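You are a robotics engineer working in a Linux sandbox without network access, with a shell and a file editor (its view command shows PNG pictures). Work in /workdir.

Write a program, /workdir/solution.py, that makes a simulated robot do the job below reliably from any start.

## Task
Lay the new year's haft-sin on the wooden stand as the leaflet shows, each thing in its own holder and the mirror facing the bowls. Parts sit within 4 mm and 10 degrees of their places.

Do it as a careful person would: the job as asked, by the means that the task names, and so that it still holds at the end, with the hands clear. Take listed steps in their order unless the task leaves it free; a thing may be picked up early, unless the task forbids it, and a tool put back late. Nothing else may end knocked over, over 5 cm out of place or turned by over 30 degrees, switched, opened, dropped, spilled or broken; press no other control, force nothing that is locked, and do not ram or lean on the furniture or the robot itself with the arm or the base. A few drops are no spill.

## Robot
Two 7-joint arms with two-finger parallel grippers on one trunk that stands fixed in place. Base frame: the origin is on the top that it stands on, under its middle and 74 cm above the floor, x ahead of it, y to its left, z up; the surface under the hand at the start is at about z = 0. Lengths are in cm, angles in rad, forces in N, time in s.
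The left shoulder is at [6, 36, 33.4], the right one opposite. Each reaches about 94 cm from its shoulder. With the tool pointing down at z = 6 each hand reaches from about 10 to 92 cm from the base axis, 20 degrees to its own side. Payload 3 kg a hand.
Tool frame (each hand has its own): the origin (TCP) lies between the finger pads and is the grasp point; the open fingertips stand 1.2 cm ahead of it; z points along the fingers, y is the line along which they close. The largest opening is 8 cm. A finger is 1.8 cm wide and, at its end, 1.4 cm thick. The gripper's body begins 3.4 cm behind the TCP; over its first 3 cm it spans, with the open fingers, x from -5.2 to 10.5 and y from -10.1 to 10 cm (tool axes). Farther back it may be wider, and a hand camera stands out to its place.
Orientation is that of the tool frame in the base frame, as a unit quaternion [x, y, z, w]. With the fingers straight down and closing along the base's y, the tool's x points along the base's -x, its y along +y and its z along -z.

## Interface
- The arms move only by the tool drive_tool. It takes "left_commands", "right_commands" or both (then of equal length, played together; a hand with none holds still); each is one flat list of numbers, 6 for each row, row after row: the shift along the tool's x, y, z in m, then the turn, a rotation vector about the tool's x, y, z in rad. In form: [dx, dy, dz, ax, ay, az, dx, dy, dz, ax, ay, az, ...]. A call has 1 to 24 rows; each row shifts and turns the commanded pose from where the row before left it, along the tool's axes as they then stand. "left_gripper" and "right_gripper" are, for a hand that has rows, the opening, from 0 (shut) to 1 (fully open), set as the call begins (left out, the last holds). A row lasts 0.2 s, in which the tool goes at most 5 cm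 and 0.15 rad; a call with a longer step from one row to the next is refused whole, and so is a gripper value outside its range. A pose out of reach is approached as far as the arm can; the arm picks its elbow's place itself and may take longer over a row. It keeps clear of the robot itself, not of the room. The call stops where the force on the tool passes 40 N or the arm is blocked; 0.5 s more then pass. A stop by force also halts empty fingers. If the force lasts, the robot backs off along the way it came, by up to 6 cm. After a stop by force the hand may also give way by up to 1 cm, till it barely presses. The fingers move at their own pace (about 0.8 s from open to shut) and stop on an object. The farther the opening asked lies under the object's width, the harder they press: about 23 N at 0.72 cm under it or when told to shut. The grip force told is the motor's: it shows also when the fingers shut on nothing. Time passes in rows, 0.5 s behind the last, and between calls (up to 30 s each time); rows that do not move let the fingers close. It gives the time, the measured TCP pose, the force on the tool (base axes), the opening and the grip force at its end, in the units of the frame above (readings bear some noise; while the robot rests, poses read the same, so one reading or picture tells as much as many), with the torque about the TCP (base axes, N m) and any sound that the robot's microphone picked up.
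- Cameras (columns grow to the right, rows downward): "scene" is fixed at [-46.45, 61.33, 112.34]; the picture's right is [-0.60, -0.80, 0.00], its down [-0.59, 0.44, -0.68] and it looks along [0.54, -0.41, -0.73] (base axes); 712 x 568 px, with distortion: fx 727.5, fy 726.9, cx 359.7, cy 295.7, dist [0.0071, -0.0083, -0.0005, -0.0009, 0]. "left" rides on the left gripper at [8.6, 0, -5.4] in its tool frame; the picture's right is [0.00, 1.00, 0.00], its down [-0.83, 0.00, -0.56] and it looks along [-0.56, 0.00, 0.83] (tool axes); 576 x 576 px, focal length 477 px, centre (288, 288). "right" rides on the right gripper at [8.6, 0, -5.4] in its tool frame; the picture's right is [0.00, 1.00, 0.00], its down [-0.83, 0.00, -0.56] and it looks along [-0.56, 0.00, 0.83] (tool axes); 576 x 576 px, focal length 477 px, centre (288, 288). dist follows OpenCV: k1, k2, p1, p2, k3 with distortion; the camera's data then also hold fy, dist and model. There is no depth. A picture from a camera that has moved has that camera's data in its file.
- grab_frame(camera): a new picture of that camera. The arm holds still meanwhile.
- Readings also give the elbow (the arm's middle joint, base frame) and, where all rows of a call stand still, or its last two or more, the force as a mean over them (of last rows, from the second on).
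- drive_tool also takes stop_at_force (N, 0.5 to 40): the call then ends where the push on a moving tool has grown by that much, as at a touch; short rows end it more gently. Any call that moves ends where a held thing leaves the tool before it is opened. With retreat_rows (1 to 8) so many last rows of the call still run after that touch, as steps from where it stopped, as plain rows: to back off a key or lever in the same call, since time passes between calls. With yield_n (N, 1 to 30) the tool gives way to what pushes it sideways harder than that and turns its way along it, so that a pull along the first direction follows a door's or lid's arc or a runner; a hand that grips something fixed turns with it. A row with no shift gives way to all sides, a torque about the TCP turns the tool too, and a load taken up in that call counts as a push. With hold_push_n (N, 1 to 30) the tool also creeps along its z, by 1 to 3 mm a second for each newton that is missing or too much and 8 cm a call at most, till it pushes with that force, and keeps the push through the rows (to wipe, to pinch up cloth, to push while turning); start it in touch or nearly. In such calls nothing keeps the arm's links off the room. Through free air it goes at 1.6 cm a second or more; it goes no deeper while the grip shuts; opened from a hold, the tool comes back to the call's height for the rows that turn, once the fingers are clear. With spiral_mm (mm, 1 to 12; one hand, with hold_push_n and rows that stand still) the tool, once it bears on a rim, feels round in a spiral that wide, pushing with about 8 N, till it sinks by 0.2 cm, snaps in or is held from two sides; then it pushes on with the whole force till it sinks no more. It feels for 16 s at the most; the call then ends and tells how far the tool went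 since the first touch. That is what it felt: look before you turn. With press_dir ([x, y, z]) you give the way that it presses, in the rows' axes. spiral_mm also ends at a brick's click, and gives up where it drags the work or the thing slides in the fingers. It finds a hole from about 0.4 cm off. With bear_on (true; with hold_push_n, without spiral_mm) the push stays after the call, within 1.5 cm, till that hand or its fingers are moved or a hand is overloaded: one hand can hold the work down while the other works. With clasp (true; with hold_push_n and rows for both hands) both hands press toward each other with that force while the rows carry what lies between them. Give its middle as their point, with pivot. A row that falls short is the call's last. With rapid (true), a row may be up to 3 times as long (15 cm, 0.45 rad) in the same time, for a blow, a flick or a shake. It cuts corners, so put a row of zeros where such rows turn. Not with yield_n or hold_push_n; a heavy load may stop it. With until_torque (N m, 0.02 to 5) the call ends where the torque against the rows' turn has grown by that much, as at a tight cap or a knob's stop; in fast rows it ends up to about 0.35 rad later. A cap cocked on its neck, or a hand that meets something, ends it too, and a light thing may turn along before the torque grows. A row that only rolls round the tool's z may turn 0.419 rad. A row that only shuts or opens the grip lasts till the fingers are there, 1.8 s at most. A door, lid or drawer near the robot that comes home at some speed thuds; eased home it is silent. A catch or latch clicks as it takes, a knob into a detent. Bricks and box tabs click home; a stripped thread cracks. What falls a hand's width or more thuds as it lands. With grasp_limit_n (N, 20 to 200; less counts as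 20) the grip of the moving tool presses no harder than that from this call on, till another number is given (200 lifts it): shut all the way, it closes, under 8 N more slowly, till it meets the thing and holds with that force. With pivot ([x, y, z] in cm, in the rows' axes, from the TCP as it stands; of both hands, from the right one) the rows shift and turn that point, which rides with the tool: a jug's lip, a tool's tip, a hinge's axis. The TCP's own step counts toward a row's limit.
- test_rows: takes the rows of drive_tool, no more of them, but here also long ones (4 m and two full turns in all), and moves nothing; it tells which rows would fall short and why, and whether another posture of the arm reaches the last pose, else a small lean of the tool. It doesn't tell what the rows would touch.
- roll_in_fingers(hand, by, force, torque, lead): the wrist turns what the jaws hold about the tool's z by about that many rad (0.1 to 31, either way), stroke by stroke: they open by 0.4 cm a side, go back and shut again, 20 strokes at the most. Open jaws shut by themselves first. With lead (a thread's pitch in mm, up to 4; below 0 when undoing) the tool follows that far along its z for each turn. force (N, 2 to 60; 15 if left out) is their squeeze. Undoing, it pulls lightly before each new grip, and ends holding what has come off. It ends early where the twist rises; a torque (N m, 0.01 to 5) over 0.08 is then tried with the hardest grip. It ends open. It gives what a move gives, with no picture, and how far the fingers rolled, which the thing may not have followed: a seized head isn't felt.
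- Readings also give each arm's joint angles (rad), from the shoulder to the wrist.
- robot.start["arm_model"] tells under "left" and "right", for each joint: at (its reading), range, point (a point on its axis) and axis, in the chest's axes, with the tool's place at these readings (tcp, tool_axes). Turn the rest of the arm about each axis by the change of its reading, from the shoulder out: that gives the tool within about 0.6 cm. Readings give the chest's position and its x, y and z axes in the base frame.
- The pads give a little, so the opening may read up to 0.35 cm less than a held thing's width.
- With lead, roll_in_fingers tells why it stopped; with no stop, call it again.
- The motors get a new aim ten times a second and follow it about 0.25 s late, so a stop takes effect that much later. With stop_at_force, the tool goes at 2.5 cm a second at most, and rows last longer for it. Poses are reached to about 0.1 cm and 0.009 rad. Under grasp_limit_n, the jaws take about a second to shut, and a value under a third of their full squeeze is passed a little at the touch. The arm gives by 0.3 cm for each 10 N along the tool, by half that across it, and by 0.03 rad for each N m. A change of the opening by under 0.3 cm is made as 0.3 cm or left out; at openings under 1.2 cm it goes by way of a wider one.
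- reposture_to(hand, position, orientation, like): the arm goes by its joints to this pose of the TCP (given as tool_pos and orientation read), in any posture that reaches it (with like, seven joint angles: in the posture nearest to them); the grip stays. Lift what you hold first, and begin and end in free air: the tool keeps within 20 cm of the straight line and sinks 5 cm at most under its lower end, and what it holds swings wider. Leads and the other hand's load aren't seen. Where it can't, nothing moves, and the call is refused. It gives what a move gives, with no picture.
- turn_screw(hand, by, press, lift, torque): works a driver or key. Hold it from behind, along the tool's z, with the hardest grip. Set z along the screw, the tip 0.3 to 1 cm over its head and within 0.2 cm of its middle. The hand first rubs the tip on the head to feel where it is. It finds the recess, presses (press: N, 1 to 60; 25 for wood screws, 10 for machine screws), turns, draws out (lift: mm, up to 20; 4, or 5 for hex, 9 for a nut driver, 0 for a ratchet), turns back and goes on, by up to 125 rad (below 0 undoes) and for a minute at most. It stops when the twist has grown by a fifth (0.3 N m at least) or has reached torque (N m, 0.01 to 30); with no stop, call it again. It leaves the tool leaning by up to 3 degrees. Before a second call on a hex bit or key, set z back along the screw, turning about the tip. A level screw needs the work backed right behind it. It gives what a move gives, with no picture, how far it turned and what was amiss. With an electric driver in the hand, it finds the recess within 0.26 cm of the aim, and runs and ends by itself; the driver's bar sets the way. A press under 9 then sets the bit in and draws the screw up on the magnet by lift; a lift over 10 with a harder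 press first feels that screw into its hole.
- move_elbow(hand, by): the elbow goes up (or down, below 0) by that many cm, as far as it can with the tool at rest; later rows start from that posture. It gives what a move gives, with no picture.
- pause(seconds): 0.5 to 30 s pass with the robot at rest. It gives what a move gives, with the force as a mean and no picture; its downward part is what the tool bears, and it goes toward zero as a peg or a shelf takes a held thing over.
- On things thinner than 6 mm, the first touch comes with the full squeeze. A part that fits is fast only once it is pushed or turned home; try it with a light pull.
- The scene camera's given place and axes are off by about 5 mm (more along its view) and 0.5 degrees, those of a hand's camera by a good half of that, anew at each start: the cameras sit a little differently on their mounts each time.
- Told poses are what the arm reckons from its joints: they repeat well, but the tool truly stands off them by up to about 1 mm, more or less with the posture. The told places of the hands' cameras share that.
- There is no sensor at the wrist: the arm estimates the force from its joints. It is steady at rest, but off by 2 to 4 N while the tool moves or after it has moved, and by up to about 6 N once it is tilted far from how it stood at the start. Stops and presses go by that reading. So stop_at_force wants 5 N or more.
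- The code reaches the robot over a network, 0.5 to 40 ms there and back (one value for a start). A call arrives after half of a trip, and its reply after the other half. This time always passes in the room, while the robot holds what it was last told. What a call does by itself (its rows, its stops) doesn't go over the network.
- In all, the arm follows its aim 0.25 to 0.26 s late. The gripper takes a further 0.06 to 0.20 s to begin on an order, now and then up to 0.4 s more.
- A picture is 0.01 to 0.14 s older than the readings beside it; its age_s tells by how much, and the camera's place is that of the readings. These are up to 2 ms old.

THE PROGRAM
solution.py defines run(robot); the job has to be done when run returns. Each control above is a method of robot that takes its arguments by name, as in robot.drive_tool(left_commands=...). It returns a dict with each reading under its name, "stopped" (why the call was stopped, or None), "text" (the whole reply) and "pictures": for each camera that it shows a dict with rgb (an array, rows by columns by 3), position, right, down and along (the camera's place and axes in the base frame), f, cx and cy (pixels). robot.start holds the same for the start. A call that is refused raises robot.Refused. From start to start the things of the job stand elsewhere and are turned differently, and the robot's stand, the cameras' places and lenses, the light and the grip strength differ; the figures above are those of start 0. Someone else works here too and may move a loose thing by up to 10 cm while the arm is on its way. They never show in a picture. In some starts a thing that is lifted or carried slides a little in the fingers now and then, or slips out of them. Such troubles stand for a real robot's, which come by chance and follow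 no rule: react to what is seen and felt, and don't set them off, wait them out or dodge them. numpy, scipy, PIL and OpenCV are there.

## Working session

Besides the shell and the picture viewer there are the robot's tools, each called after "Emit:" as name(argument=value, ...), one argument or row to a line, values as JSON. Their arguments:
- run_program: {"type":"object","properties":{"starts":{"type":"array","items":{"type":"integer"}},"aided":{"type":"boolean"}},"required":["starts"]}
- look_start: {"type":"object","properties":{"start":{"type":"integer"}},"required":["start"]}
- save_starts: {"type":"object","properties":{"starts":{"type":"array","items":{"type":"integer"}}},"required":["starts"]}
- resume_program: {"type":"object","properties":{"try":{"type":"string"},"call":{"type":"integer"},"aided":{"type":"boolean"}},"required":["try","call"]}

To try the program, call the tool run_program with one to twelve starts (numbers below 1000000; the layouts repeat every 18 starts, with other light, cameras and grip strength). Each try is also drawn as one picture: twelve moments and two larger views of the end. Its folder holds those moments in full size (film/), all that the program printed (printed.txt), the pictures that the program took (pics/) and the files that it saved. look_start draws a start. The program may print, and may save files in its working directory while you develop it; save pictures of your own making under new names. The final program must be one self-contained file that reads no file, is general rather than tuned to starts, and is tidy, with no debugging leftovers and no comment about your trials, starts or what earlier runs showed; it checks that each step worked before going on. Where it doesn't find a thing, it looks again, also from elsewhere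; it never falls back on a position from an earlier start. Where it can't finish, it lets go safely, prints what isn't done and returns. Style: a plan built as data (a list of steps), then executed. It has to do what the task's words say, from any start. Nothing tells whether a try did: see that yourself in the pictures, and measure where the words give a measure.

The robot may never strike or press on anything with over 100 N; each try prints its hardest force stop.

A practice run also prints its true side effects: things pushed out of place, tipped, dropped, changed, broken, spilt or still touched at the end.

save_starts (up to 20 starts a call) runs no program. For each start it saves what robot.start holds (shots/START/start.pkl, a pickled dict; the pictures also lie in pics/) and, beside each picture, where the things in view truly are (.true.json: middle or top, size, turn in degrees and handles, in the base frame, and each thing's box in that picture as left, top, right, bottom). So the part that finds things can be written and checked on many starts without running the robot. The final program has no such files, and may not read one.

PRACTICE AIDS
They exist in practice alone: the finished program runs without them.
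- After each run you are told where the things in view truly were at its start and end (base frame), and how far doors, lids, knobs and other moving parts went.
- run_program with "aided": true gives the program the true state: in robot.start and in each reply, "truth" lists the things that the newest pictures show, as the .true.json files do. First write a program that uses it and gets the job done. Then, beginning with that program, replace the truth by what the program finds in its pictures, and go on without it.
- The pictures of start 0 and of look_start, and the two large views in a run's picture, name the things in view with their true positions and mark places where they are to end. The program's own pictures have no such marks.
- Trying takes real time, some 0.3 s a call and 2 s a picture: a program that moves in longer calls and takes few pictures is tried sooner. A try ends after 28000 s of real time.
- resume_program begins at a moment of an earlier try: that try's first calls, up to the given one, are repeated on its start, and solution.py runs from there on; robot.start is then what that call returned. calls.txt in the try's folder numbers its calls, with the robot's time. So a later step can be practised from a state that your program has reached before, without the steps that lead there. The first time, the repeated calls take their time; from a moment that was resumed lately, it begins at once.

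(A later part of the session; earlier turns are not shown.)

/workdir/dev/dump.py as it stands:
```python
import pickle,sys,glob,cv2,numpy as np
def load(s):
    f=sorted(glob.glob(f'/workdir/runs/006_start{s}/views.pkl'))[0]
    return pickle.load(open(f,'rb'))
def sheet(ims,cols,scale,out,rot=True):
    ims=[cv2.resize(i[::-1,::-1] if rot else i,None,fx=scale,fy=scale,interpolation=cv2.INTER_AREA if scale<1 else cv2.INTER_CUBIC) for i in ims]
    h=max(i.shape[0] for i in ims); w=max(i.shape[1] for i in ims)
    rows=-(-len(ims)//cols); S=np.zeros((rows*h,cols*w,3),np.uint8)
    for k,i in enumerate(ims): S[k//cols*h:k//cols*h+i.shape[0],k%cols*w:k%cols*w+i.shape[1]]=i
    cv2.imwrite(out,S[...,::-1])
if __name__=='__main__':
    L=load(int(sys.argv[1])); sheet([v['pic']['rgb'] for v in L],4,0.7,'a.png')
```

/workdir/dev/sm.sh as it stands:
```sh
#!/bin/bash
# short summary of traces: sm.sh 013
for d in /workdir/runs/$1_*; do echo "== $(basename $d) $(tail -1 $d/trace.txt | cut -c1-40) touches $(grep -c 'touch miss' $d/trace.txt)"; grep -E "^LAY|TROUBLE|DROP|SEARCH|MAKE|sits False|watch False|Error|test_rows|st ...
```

Emit:
run_program(
  starts=[0,1,2,3,5,6],
  aided=true,
)

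```text
start 0: the program ran to its end; ended at 505 s after 343 calls; force stops 0; side effects: none; picture: runs/013_start0/film.png
truly, at the start (base frame, cm): sumac bowl middle [16.3, -22.8, 2.3], turned -127.0 degrees; samanu bowl middle [30.3, 47.8, 2.0], turned -42.0 degrees; coin bowl middle [23.1, -37.1, 2.0], turned 31.0 degrees; oleaster bowl middle [53.4, 34.6, 2.4], turned -94.0 degrees; vinegar bowl middle [12.2, 6.7, 1.8], turned 22.0 degrees; garlic bowl middle [28.0, -18.9, 2.9], turned -2.0 degrees; wheatgrass bowl middle [56.0, 17.1, 4.4], turned 66.0 degrees; small apple middle [17.6, 51.6, 2.6], turned 153.0 degrees; brass mirror middle [43.4, 42.4, 9.1], turned -100.0 degrees; red taper candle middle [41.6, 49.4, 6.3], turned -100.0 degrees; blue wooden egg middle [40.5, -33.9, 2.7], turned 58.0 degrees; red taper candle middle [39.3, 36.6, 6.3], turned -100.0 degrees; yellow wooden egg middle [30.4, -29.0, 2.7], turned 10.0 degrees; leaflet middle [61.2, -17.0, 13.3], turned -81.0 degrees; candle holder middle [41.6, 42.7, 1.4], turned -100.0 degrees; egg rest middle [43.0, -21.5, 1.0], turned -90.0 degrees
truly, at the end (base frame, cm): sumac bowl middle [16.3, -22.8, 2.3], turned -127.0 degrees; coin bowl middle [23.1, -37.1, 2.0], turned 31.0 degrees; oleaster bowl middle [26.7, 2.0, 4.2], turned -162.0 degrees; vinegar bowl middle [27.5, -6.0, 3.6], turned 58.0 degrees; wheatgrass bowl middle [34.1, 10.0, 6.2], turned -158.0 degrees; small apple middle [22.9, 56.1, 2.6], turned 130.0 degrees; blue wooden egg middle [34.9, 26.5, 4.5], turned 137.0 degrees; red taper candle middle [40.8, 21.5, 7.3], turned -123.0 degrees; yellow wooden egg middle [35.0, -6.7, 4.6], turned 60.0 degrees

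start 1: the program ran to its end; ended at 888 s after 574 calls; force stops 0; side effects: none; picture: runs/013_start1/film.png
truly, at the start (base frame, cm): sumac bowl middle [35.7, -37.8, 2.3], turned 8.0 degrees; samanu bowl middle [12.0, 12.5, 2.0], turned 138.0 degrees; coin bowl middle [15.0, -50.7, 2.0], turned 41.0 degrees; oleaster bowl middle [54.3, -5.5, 2.4], turned 155.0 degrees; vinegar bowl middle [45.7, -57.4, 1.8], turned 76.0 degrees; garlic bowl middle [21.4, -38.4, 2.9], turned -179.0 degrees; wheatgrass bowl middle [15.4, 2.8, 4.4], turned 23.0 degrees; small apple middle [25.4, 40.1, 2.6], turned -170.0 degrees; brass mirror middle [42.6, 23.8, 9.1], turned -65.0 degrees; red taper candle middle [37.2, 28.5, 6.3], turned -65.0 degrees; blue wooden egg middle [48.7, -16.5, 2.7], turned 69.0 degrees; red taper candle middle [42.6, 16.7, 6.3], turned -65.0 degrees; yellow wooden egg middle [44.8, -44.6, 3.3], turned -97.0 degrees; egg rest middle [45.3, -40.8, 1.0], turned -97.0 degrees; leaflet middle [65.7, -44.6, 13.3], turned -91.0 degrees; candle holder middle [40.9, 23.1, 1.4], turned -65.0 degrees
truly, at the end (base frame, cm): sumac bowl middle [27.4, 6.0, 4.1], turned 155.0 degrees; coin bowl middle [26.5, -10.1, 3.8], turned -99.0 degrees; oleaster bowl middle [26.9, -18.0, 4.2], turned 155.0 degrees; vinegar bowl middle [27.5, -26.1, 3.6], turned 133.0 degrees; garlic bowl middle [34.6, -1.4, 4.7], turned -135.0 degrees; wheatgrass bowl middle [34.2, -9.9, 6.2], turned -154.0 degrees; small apple middle [34.5, -18.5, 4.4], turned 109.0 degrees; brass mirror middle [41.2, -10.0, 10.1], turned -90.0 degrees; red taper candle middle [34.9, 26.0, 6.3], turned -95.0 degrees; blue wooden egg middle [48.5, -16.4, 2.8], turned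 67.0 degrees; red taper candle middle [32.3, 8.1, 3.1], turned 143.0 degrees; yellow wooden egg middle [44.8, -44.6, 3.3], turned -97.0 degrees

start 2: the program ran to its end; ended at 2 s after 2 calls; force stops 1, the hardest at 40 N; side effects: none; picture: runs/013_start2/film.png
truly, at the start (base frame, cm): sumac bowl middle [10.4, -13.2, 2.3], turned 91.0 degrees; samanu bowl middle [50.0, 27.9, 2.0], turned -50.0 degrees; coin bowl middle [44.0, -37.0, 2.0], turned 57.0 degrees; oleaster bowl middle [22.8, 40.2, 2.4], turned -146.0 degrees; vinegar bowl middle [31.2, -36.3, 1.8], turned 39.0 degrees; garlic bowl middle [6.5, -22.9, 2.9], turned 175.0 degrees; wheatgrass bowl middle [52.4, 9.4, 4.4], turned -26.0 degrees; small apple middle [25.3, 54.8, 2.6], turned 14.0 degrees; brass mirror middle [46.1, 44.8, 9.1], turned -89.0 degrees; red taper candle middle [42.9, 51.2, 6.3], turned -89.0 degrees; blue wooden egg middle [28.2, -17.2, 2.7], turned -30.0 degrees; red taper candle middle [43.2, 38.2, 6.3], turned -89.0 degrees; yellow wooden egg middle [33.0, -25.2, 2.7], turned 92.0 degrees; leaflet middle [65.3, -25.4, 13.3], turned -86.0 degrees; candle holder middle [44.3, 44.7, 1.4], turned -89.0 degrees; egg rest middle [43.0, -21.5, 1.0], turned -90.0 degrees
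truly, at the end (base frame, cm): sumac bowl middle [10.4, -13.2, 2.3], turned 91.0 degrees; samanu bowl middle [50.0, 27.9, 2.0], turned -50.0 degrees; coin bowl middle [44.0, -37.0, 2.0], turned 57.0 degrees; oleaster bowl middle [22.8, 40.2, 2.4], turned -146.0 degrees; vinegar bowl middle [31.2, -36.3, 1.8], turned 39.0 degrees; garlic bowl middle [6.5, -22.9, 2.9], turned 175.0 degrees; wheatgrass bowl middle [52.4, 9.4, 4.4], turned -26.0 degrees; small apple middle [25.3, 54.8, 2.6], turned 14.0 degrees; brass mirror middle [46.1, 44.8, 9.1], turned -89.0 degrees; red taper candle middle [42.9, 51.2, 6.3], turned -89.0 degrees; blue wooden egg middle [28.2, -17.2, 2.7], turned -30.0 degrees; red taper candle middle [43.2, 38.2, 6.3], turned -89.0 degrees; yellow wooden egg middle [33.0, -25.2, 2.7], turned 92.0 degrees; leaflet middle [65.3, -25.4, 13.3], turned -86.0 degrees; candle holder middle [44.3, 44.7, 1.4], turned -89.0 degrees
row 3 (right hand): the force on the tool passed its limit at 40 N (the readings are from after the stop); the commanded pose is now the measured one

start 3: the program ran to its end; ended at 195 s after 144 calls; force stops 0; side effects: none; picture: runs/013_start3/film.png
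truly, at the start (base frame, cm): sumac bowl middle [19.3, -23.6, 2.3], turned -63.0 degrees; samanu bowl middle [55.6, 26.2, 2.0], turned 176.0 degrees; coin bowl middle [13.4, 3.5, 2.0], turned -150.0 degrees; oleaster bowl middle [43.3, 71.7, 2.4], turned 78.0 degrees; vinegar bowl middle [16.2, 17.2, 1.8], turned 44.0 degrees; garlic bowl middle [41.7, -24.0, 2.9], turned 132.0 degrees; wheatgrass bowl middle [67.7, 48.0, 4.4], turned -144.0 degrees; brass mirror middle [42.3, 52.5, 9.1], turned -105.0 degrees; red taper candle middle [41.0, 59.6, 6.3], turned -105.0 degrees; blue wooden egg middle [23.1, -6.9, 2.7], turned -33.0 degrees; red taper candle middle [37.7, 47.0, 6.3], turned -105.0 degrees; yellow wooden egg middle [49.0, -8.6, 2.7], turned 70.0 degrees; candle holder middle [40.5, 53.0, 1.4], turned -105.0 degrees; leaflet middle [65.1, -8.1, 13.3], turned -86.0 degrees; egg rest middle [43.0, -11.5, 1.0], turned -90.0 degrees; wooden stand middle [33.2, 20.0, 2.1], turned -90.0 degrees
truly, at the end (base frame, cm): sumac bowl middle [19.3, -23.6, 2.3], turned -63.0 degrees; coin bowl middle [13.4, 3.5, 2.0], turned -150.0 degrees; vinegar bowl middle [16.2, 17.2, 1.8], turned 44.0 degrees; garlic bowl middle [41.7, -24.0, 2.9], turned 132.0 degrees; brass mirror middle [41.2, 20.0, 10.1], turned -90.0 degrees; red taper candle middle [40.8, 8.5, 7.3], turned 135.0 degrees; blue wooden egg middle [23.1, -6.9, 2.7], turned -33.0 degrees; red taper candle middle [40.8, 31.5, 7.3], turned -133.0 degrees; yellow wooden egg middle [49.0, -8.6, 2.7], turned 70.0 degrees; wooden stand middle [33.2, 20.0, 2.1], turned -90.0 degrees; egg rest middle [43.0, -11.5, 1.0], turned -90.0 degrees; leaflet middle [65.1, -8.1, 13.3], turned -86.0 degrees
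  shares[colour, z] = (hits[..., 0] + 0.03) / (hits[..., 1] + 0.1)
                         ~~~~^^^^^^^^
TypeError: 'int' object is not subscriptable

start 5: the program ran to its end; ended at 647 s after 432 calls; force stops 0; side effects: none; picture: runs/013_start5/film.png
truly, at the start (base frame, cm): sumac bowl middle [10.1, -8.9, 2.3], turned -145.0 degrees; samanu bowl middle [36.7, 24.8, 2.0], turned 44.0 degrees; coin bowl middle [30.5, -45.8, 2.0], turned 70.0 degrees; oleaster bowl middle [13.5, 19.2, 2.4], turned 95.0 degrees; vinegar bowl middle [8.7, -20.7, 1.8], turned -32.0 degrees; wheatgrass bowl middle [25.6, 38.7, 4.4], turned -18.0 degrees; small apple middle [35.1, 38.7, 2.6], turned -112.0 degrees; brass mirror middle [51.6, 27.9, 9.1], turned -123.0 degrees; red taper candle middle [52.6, 35.0, 6.3], turned -123.0 degrees; blue wooden egg middle [48.7, -52.7, 2.7], turned -124.0 degrees; red taper candle middle [45.6, 24.0, 6.3], turned -123.0 degrees; yellow wooden egg middle [52.6, -10.7, 2.7], turned -152.0 degrees; wooden stand middle [33.2, -5.0, 2.1], turned -90.0 degrees; candle holder middle [50.1, 28.8, 1.4], turned -123.0 degrees
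truly, at the end (base frame, cm): sumac bowl middle [27.5, 11.0, 4.1], turned 76.0 degrees; samanu bowl middle [26.7, 3.0, 3.8], turned 52.0 degrees; coin bowl middle [26.5, -5.1, 3.8], turned 130.0 degrees; oleaster bowl middle [26.8, -13.1, 4.2], turned -69.0 degrees; vinegar bowl middle [8.7, -20.7, 1.8], turned -32.0 degrees; garlic bowl middle [34.5, 3.5, 4.7], turned 161.0 degrees; wheatgrass bowl middle [34.1, -4.9, 6.2], turned 46.0 degrees; small apple middle [34.7, -13.4, 4.4], turned 120.0 degrees; brass mirror middle [41.2, -4.9, 10.1], turned -90.0 degrees; red taper candle middle [40.8, -16.5, 7.3], turned 177.0 degrees; blue wooden egg middle [34.9, 11.5, 4.5], turned -42.0 degrees; red taper candle middle [40.8, 6.5, 7.3], turned -146.0 degrees; yellow wooden egg middle [35.0, -21.5, 4.5], turned 157.0 degrees

start 6: the program ran to its end; ended at 658 s after 445 calls; force stops 0; side effects: none; picture: runs/013_start6/film.png
truly, at the start (base frame, cm): sumac bowl middle [23.5, -18.1, 2.3], turned 86.0 degrees; coin bowl middle [35.0, -38.4, 2.0], turned -109.0 degrees; oleaster bowl middle [26.9, 38.0, 2.4], turned -167.0 degrees; vinegar bowl middle [32.0, -16.4, 1.8], turned -103.0 degrees; garlic bowl middle [12.8, -12.2, 2.9], turned -100.0 degrees; small apple middle [53.4, 27.4, 2.6], turned -4.0 degrees; brass mirror middle [41.1, 41.7, 9.1], turned -80.0 degrees; red taper candle middle [37.0, 47.6, 6.3], turned -80.0 degrees; blue wooden egg middle [11.0, 1.1, 2.7], turned 117.0 degrees; red taper candle middle [39.3, 34.8, 6.3], turned -80.0 degrees; yellow wooden egg middle [21.6, -33.8, 2.7], turned 114.0 degrees; leaflet middle [62.5, -15.0, 13.3], turned -81.0 degrees; candle holder middle [39.3, 41.4, 1.4],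 turned -80.0 degrees; egg rest middle [43.0, -21.5, 1.0], turned -90.0 degrees; wooden stand middle [33.2, 10.0, 2.1], turned -90.0 degrees
truly, at the end (base frame, cm): sumac bowl middle [27.5, 26.0, 4.1], turned -6.0 degrees; samanu bowl middle [26.7, 18.0, 3.8], turned -123.0 degrees; coin bowl middle [26.5, 9.9, 3.8], turned -70.0 degrees; oleaster bowl middle [26.9, 38.0, 2.4], turned -167.0 degrees; vinegar bowl middle [27.5, -6.0, 3.6], turned -110.0 degrees; garlic bowl middle [34.6, 18.5, 4.7], turned 7.0 degrees; wheatgrass bowl middle [34.3, 10.0, 6.2], turned 12.0 degrees; small apple middle [34.6, 1.5, 4.4], turned -113.0 degrees; brass mirror middle [41.2, 10.0, 10.1], turned -90.0 degrees; red taper candle middle [40.8, -1.5, 7.3], turned -141.0 degrees; blue wooden egg middle [35.1, 26.6, 4.5], turned 168.0 degrees; red taper candle middle [40.8, 21.5, 7.3], turned -84.0 degrees; yellow wooden egg middle [34.9, -6.4, 4.5], turned 27.0 degrees
```

```bash
cd /workdir; dev/sm.sh 013
```

```text
== 013_start0 END t 505.0 cpu 60.800304786999995 touches 10
LAY apple back right ring t 215.6 call 155
  TROUBLE the apple is not under the hand t 228.4 call 165
LAY apple back right ring t 228.4 call 165
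   DROP at [22.8, 56.28, 14.36]
   stopped drive_tool stopped in row 9 (left hand): the held thing left the tool; the commanded pose is now the measured one
  TROUBLE the left hand did not arrive: stopped in row 9 (left hand): the held thing left the tool; the commanded pose is now the measured one t 250.5
  TROUBLE the apple slipped out t 250.5 call 181
LAY yellow egg right cup t 286.1 call 205
  sits False
LAY blue egg left cup t 318.9 call 228
  sits False
LAY sumac first front ring t 405.4 call 283
  TROUBLE the left arm refused a posture: it found no way there; nothing moved t 415.3 call 286
LAY sumac first front ring t 415.3 call 286
  TROUBLE the left arm refused a posture: it found no way there; nothing moved t 418.7 call 287
LAY sumac first front ring t 418.7 call 287
  TROUBLE the left arm refused a posture: it found no way there; nothing moved t 418.7 call 287
LAY coins third front ring t 487.6 call 333
  TROUBLE the left arm refused a posture: it found no way there; nothing moved t 496.0 call 336
LAY coins third front ring t 496.0 call 336
  TROUBLE the left arm refused a posture: it found no way there; nothing moved t 496.0 call 336
LAY coins third front ring t 496.0 call 336
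  TROUBLE the left arm refused a posture: it found no way there; nothing moved t 496.0 call 336
== 013_start1 END t 888.0 cpu 209.025776484 touches 35
LAY candle left socket t 122.4 call 87
  SEARCH ('candle', array([42.51, 16.72,  0.8 ]))
  TROUBLE the candle was not where it had been seen t 141.9 call 102
LAY candle left socket t 141.9 call 102
  SEARCH ('candle', array([32.95, 12.39,  0.  ]))
  TROUBLE the candle was not where it had been seen t 162.0 call 114
LAY candle left socket t 162.0 call 114
  SEARCH ('candle', array([33.24, 12.75,  0.  ]))
  TROUBLE the candle was not where it had been seen t 187.6 call 130
LAY candle right socket t 187.6 call 130
  TROUBLE the candle does not go down into its place t 275.3 call 204
LAY candle right socket t 287.3 call 209
  SEARCH ('candle', array([33.58, 12.85, -0.  ]))
  TROUBLE the candle was not where it had been seen t 302.7 call 221
LAY candle right socket t 302.7 call 221
  SEARCH ('candle', array([34.01, 12.56,  0.  ]))
  TROUBLE the candle was not where it had been seen t 324.1 call 234
LAY yellow egg right cup t 442.3 call 307
  MAKE WAY
  TROUBLE no arm can bring the yellow egg to its place t 442.3 call 307
LAY yellow egg right cup t 442.3 call 307
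  MAKE WAY
  TROUBLE no arm can bring the yellow egg to its place t 442.3 call 307
LAY yellow egg right cup t 442.3 call 307
  MAKE WAY
== 013_start2 END t 2.3 cpu 0.006356172000000049 touches 0
   stopped drive_tool stopped in row 3 (right hand): the force on the tool passed its limit at 40 N (the readings are from after the stop); the comman
  TROUBLE the right hand did not arrive: stopped in row 3 (right hand): the force on the tool passed its limit at 40 N (the readings are from after th
    raise Trouble(f"the {self.side} hand did not arrive: {stopped or f'{miss:.1f} cm short'}")
hs.Trouble: the right hand did not arrive: stopped in row 3 (right hand): the force on the tool passed its limit at 40 N (the readings are from after 
== 013_start3 END t 195.1 cpu 12.285688912 touches 6
LAY mirror slot t 75.4 call 57
  watch False [ 35.62 -63.64  53.74]
  watch False [ 35.62 -63.64  53.74]
  watch False [ 35.62 -63.64  53.74]
  watch False [ 35.62 -63.66  53.74]
  sits False
LAY wheatgrass back middle ring t 195.1 call 144
  SEARCH ('wheatgrass',)
TypeError: 'int' object is not subscriptable
== 013_start5 END t 647.0 cpu 51.045701738000005 touches 21
LAY yellow egg right cup t 311.1 call 221
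  sits False
LAY vinegar fifth front ring t 462.2 call 320
  TROUBLE the left arm refused a posture: it found no way there; nothing moved t 472.5 call 324
LAY vinegar fifth front ring t 472.5 call 324
  TROUBLE the left arm refused a posture: it found no way there; nothing moved t 476.1 call 325
LAY vinegar fifth front ring t 476.1 call 325
  TROUBLE the left arm refused a posture: it found no way there; nothing moved t 476.1 call 325
LAY coins third front ring t 522.6 call 350
  TROUBLE the coins does not go down into its place t 583.3 call 391
LAY coins third front ring t 599.5 call 396
  sits False
== 013_start6 END t 657.5 cpu 58.644272236 touches 19
LAY apple back right ring t 230.8 call 168
  TROUBLE the apple is not under the hand t 243.8 call 177
LAY samanu second front ring t 401.3 call 279
  TROUBLE the samanu does not go down into its place t 454.4 call 318
LAY sumac first front ring t 510.8 call 353
   test_rows: right hand would fall short: row 18 (row 18: the arm would meet the other arm; short by 11.4 cm and 0.0 rad; no clear posture reaches th
   test_rows: right hand would fall short: row 18 (row 18: the arm would meet the other arm; short by 11.2 cm and 0.0 rad; no clear posture reaches th
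   test_rows: right hand would fall short: row 18 (row 18: the arm would meet the other arm; short by 11.1 cm and 0.0 rad; no clear posture reaches th
LAY oleaster fourth front ring t 593.9 call 411
  TROUBLE the right arm refused a posture: it found no way there; nothing moved t 609.7 call 417
LAY oleaster fourth front ring t 609.7 call 417
  TROUBLE the right arm refused a posture: it found no way there; nothing moved t 609.7 call 417
LAY oleaster fourth front ring t 609.7 call 417
  TROUBLE the right arm refused a posture: it found no way there; nothing moved t 609.7 call 417
```

```bash
cd /workdir/dev
python3 - <<'E'
from devlib import *
for n in range(18):
    s=pickle.load(open(f'/workdir/shots/{n}/start.pkl','rb')); print(n,np.array(s['left_tool_pos']),np.array(s['right_tool_pos']),np.array(s['left_orientation']),np.array(s['right_orientation']))
E
```

```text
0 [50.24 37.47 30.06] [ 67.29 -12.17  33.19] [-0.  1.  0.  0.] [0. 1. 0. 0.]
1 [59.6   5.59 26.95] [ 40.07 -38.39  33.11] [0. 1. 0. 0.] [0. 1. 0. 0.]
2 [45.02 48.45 28.61] [ 69.45 -36.    28.59] [0. 1. 0. 0.] [0. 1. 0. 0.]
3 [44.46 52.58 24.5 ] [53.18  8.32 29.44] [0. 1. 0. 0.] [0. 1. 0. 0.]
4 [47.62 47.54 27.42] [48.45 -2.79 26.35] [0. 1. 0. 0.] [0. 1. 0. 0.]
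5 [46.62 48.34 31.1 ] [48.49  0.78 24.02] [0. 1. 0. 0.] [0. 1. 0. 0.]
6 [47.31 51.55 26.84] [64.47  0.85 30.77] [0. 1. 0. 0.] [0. 1. 0. 0.]
7 [50.96 43.8  28.26] [61.59 -1.9  30.65] [-0.  1.  0.  0.] [0. 1. 0. 0.]
8 [64.19 -8.74 24.9 ] [ 38.85 -49.88  27.82] [ 0.  1. -0.  0.] [ 0.  1. -0.  0.]
9 [36.89 56.13 27.03] [52.38  6.25 24.47] [0. 1. 0. 0.] [0. 1. 0. 0.]
10 [47.79 20.94 33.57] [ 67.02 -16.07  28.45] [0. 1. 0. 0.] [0. 1. 0. 0.]
11 [54.49 12.8  31.3 ] [ 51.72 -37.58  31.28] [0. 1. 0. 0.] [0. 1. 0. 0.]
12 [54.42 11.98 31.75] [ 51.75 -35.69  26.57] [0. 1. 0. 0.] [0. 1. 0. 0.]
13 [43.41 47.79 34.98] [48.39  3.32 24.98] [0. 1. 0. 0.] [0. 1. 0. 0.]
14 [42.15 48.15 34.94] [53.1   7.36 31.88] [0. 1. 0. 0.] [-0.  1. -0.  0.]
15 [56.93 33.96 34.58] [ 55.28 -13.56  25.76] [0. 1. 0. 0.] [0. 1. 0. 0.]
16 [59.2  19.64 28.38] [ 61.45 -20.92  29.8 ] [0. 1. 0. 0.] [0. 1. 0. 0.]
17 [59.1   2.   24.23] [ 51.75 -40.73  28.31] [0. 1. 0. 0.] [-0.  1.  0.  0.]
```

View /workdir/runs/013_start2/film/11_2s.png

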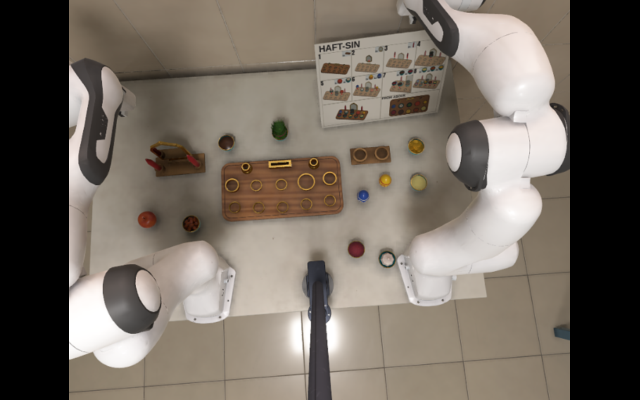

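```bash
cd /workdir; ls dev; wc -l dev/p*.py
```

```text
__pycache__
a.png
b.png
ba1.npy
ba1.py
ba2.py
ba3.py
base.py
build.sh
devlib.py
dump.py
fx.pkl
fx_old.pkl
hs.py
kin.py
lay.pkl
leaf.py
m0.png
m1.png
m2.png
mont.py
o1.txt
o2.txt
p1_shapes.py
p2_arm.py
p3_sight.py
p4_find.py
p5_route.py
p6_job.py
rect.py
shapefit.py
sheet.py
sm.sh
t1.py
t_back.py
t_cal.py
t_cal2.py
t_col.py
t_col2.py
t_comp.py
t_false.py
t_find.py
t_fing.py
t_leaf.py
t_links.py
t_pad.py
t_plan.py
t_rim.py
t_shapes.py
t_show.py
t_why.py
tracer.py
vis.py
wrapper.py
  351 dev/p1_shapes.py
  256 dev/p2_arm.py
  219 dev/p3_sight.py
  115 dev/p4_find.py
  149 dev/p5_route.py
  405 dev/p6_job.py
 1495 total
```

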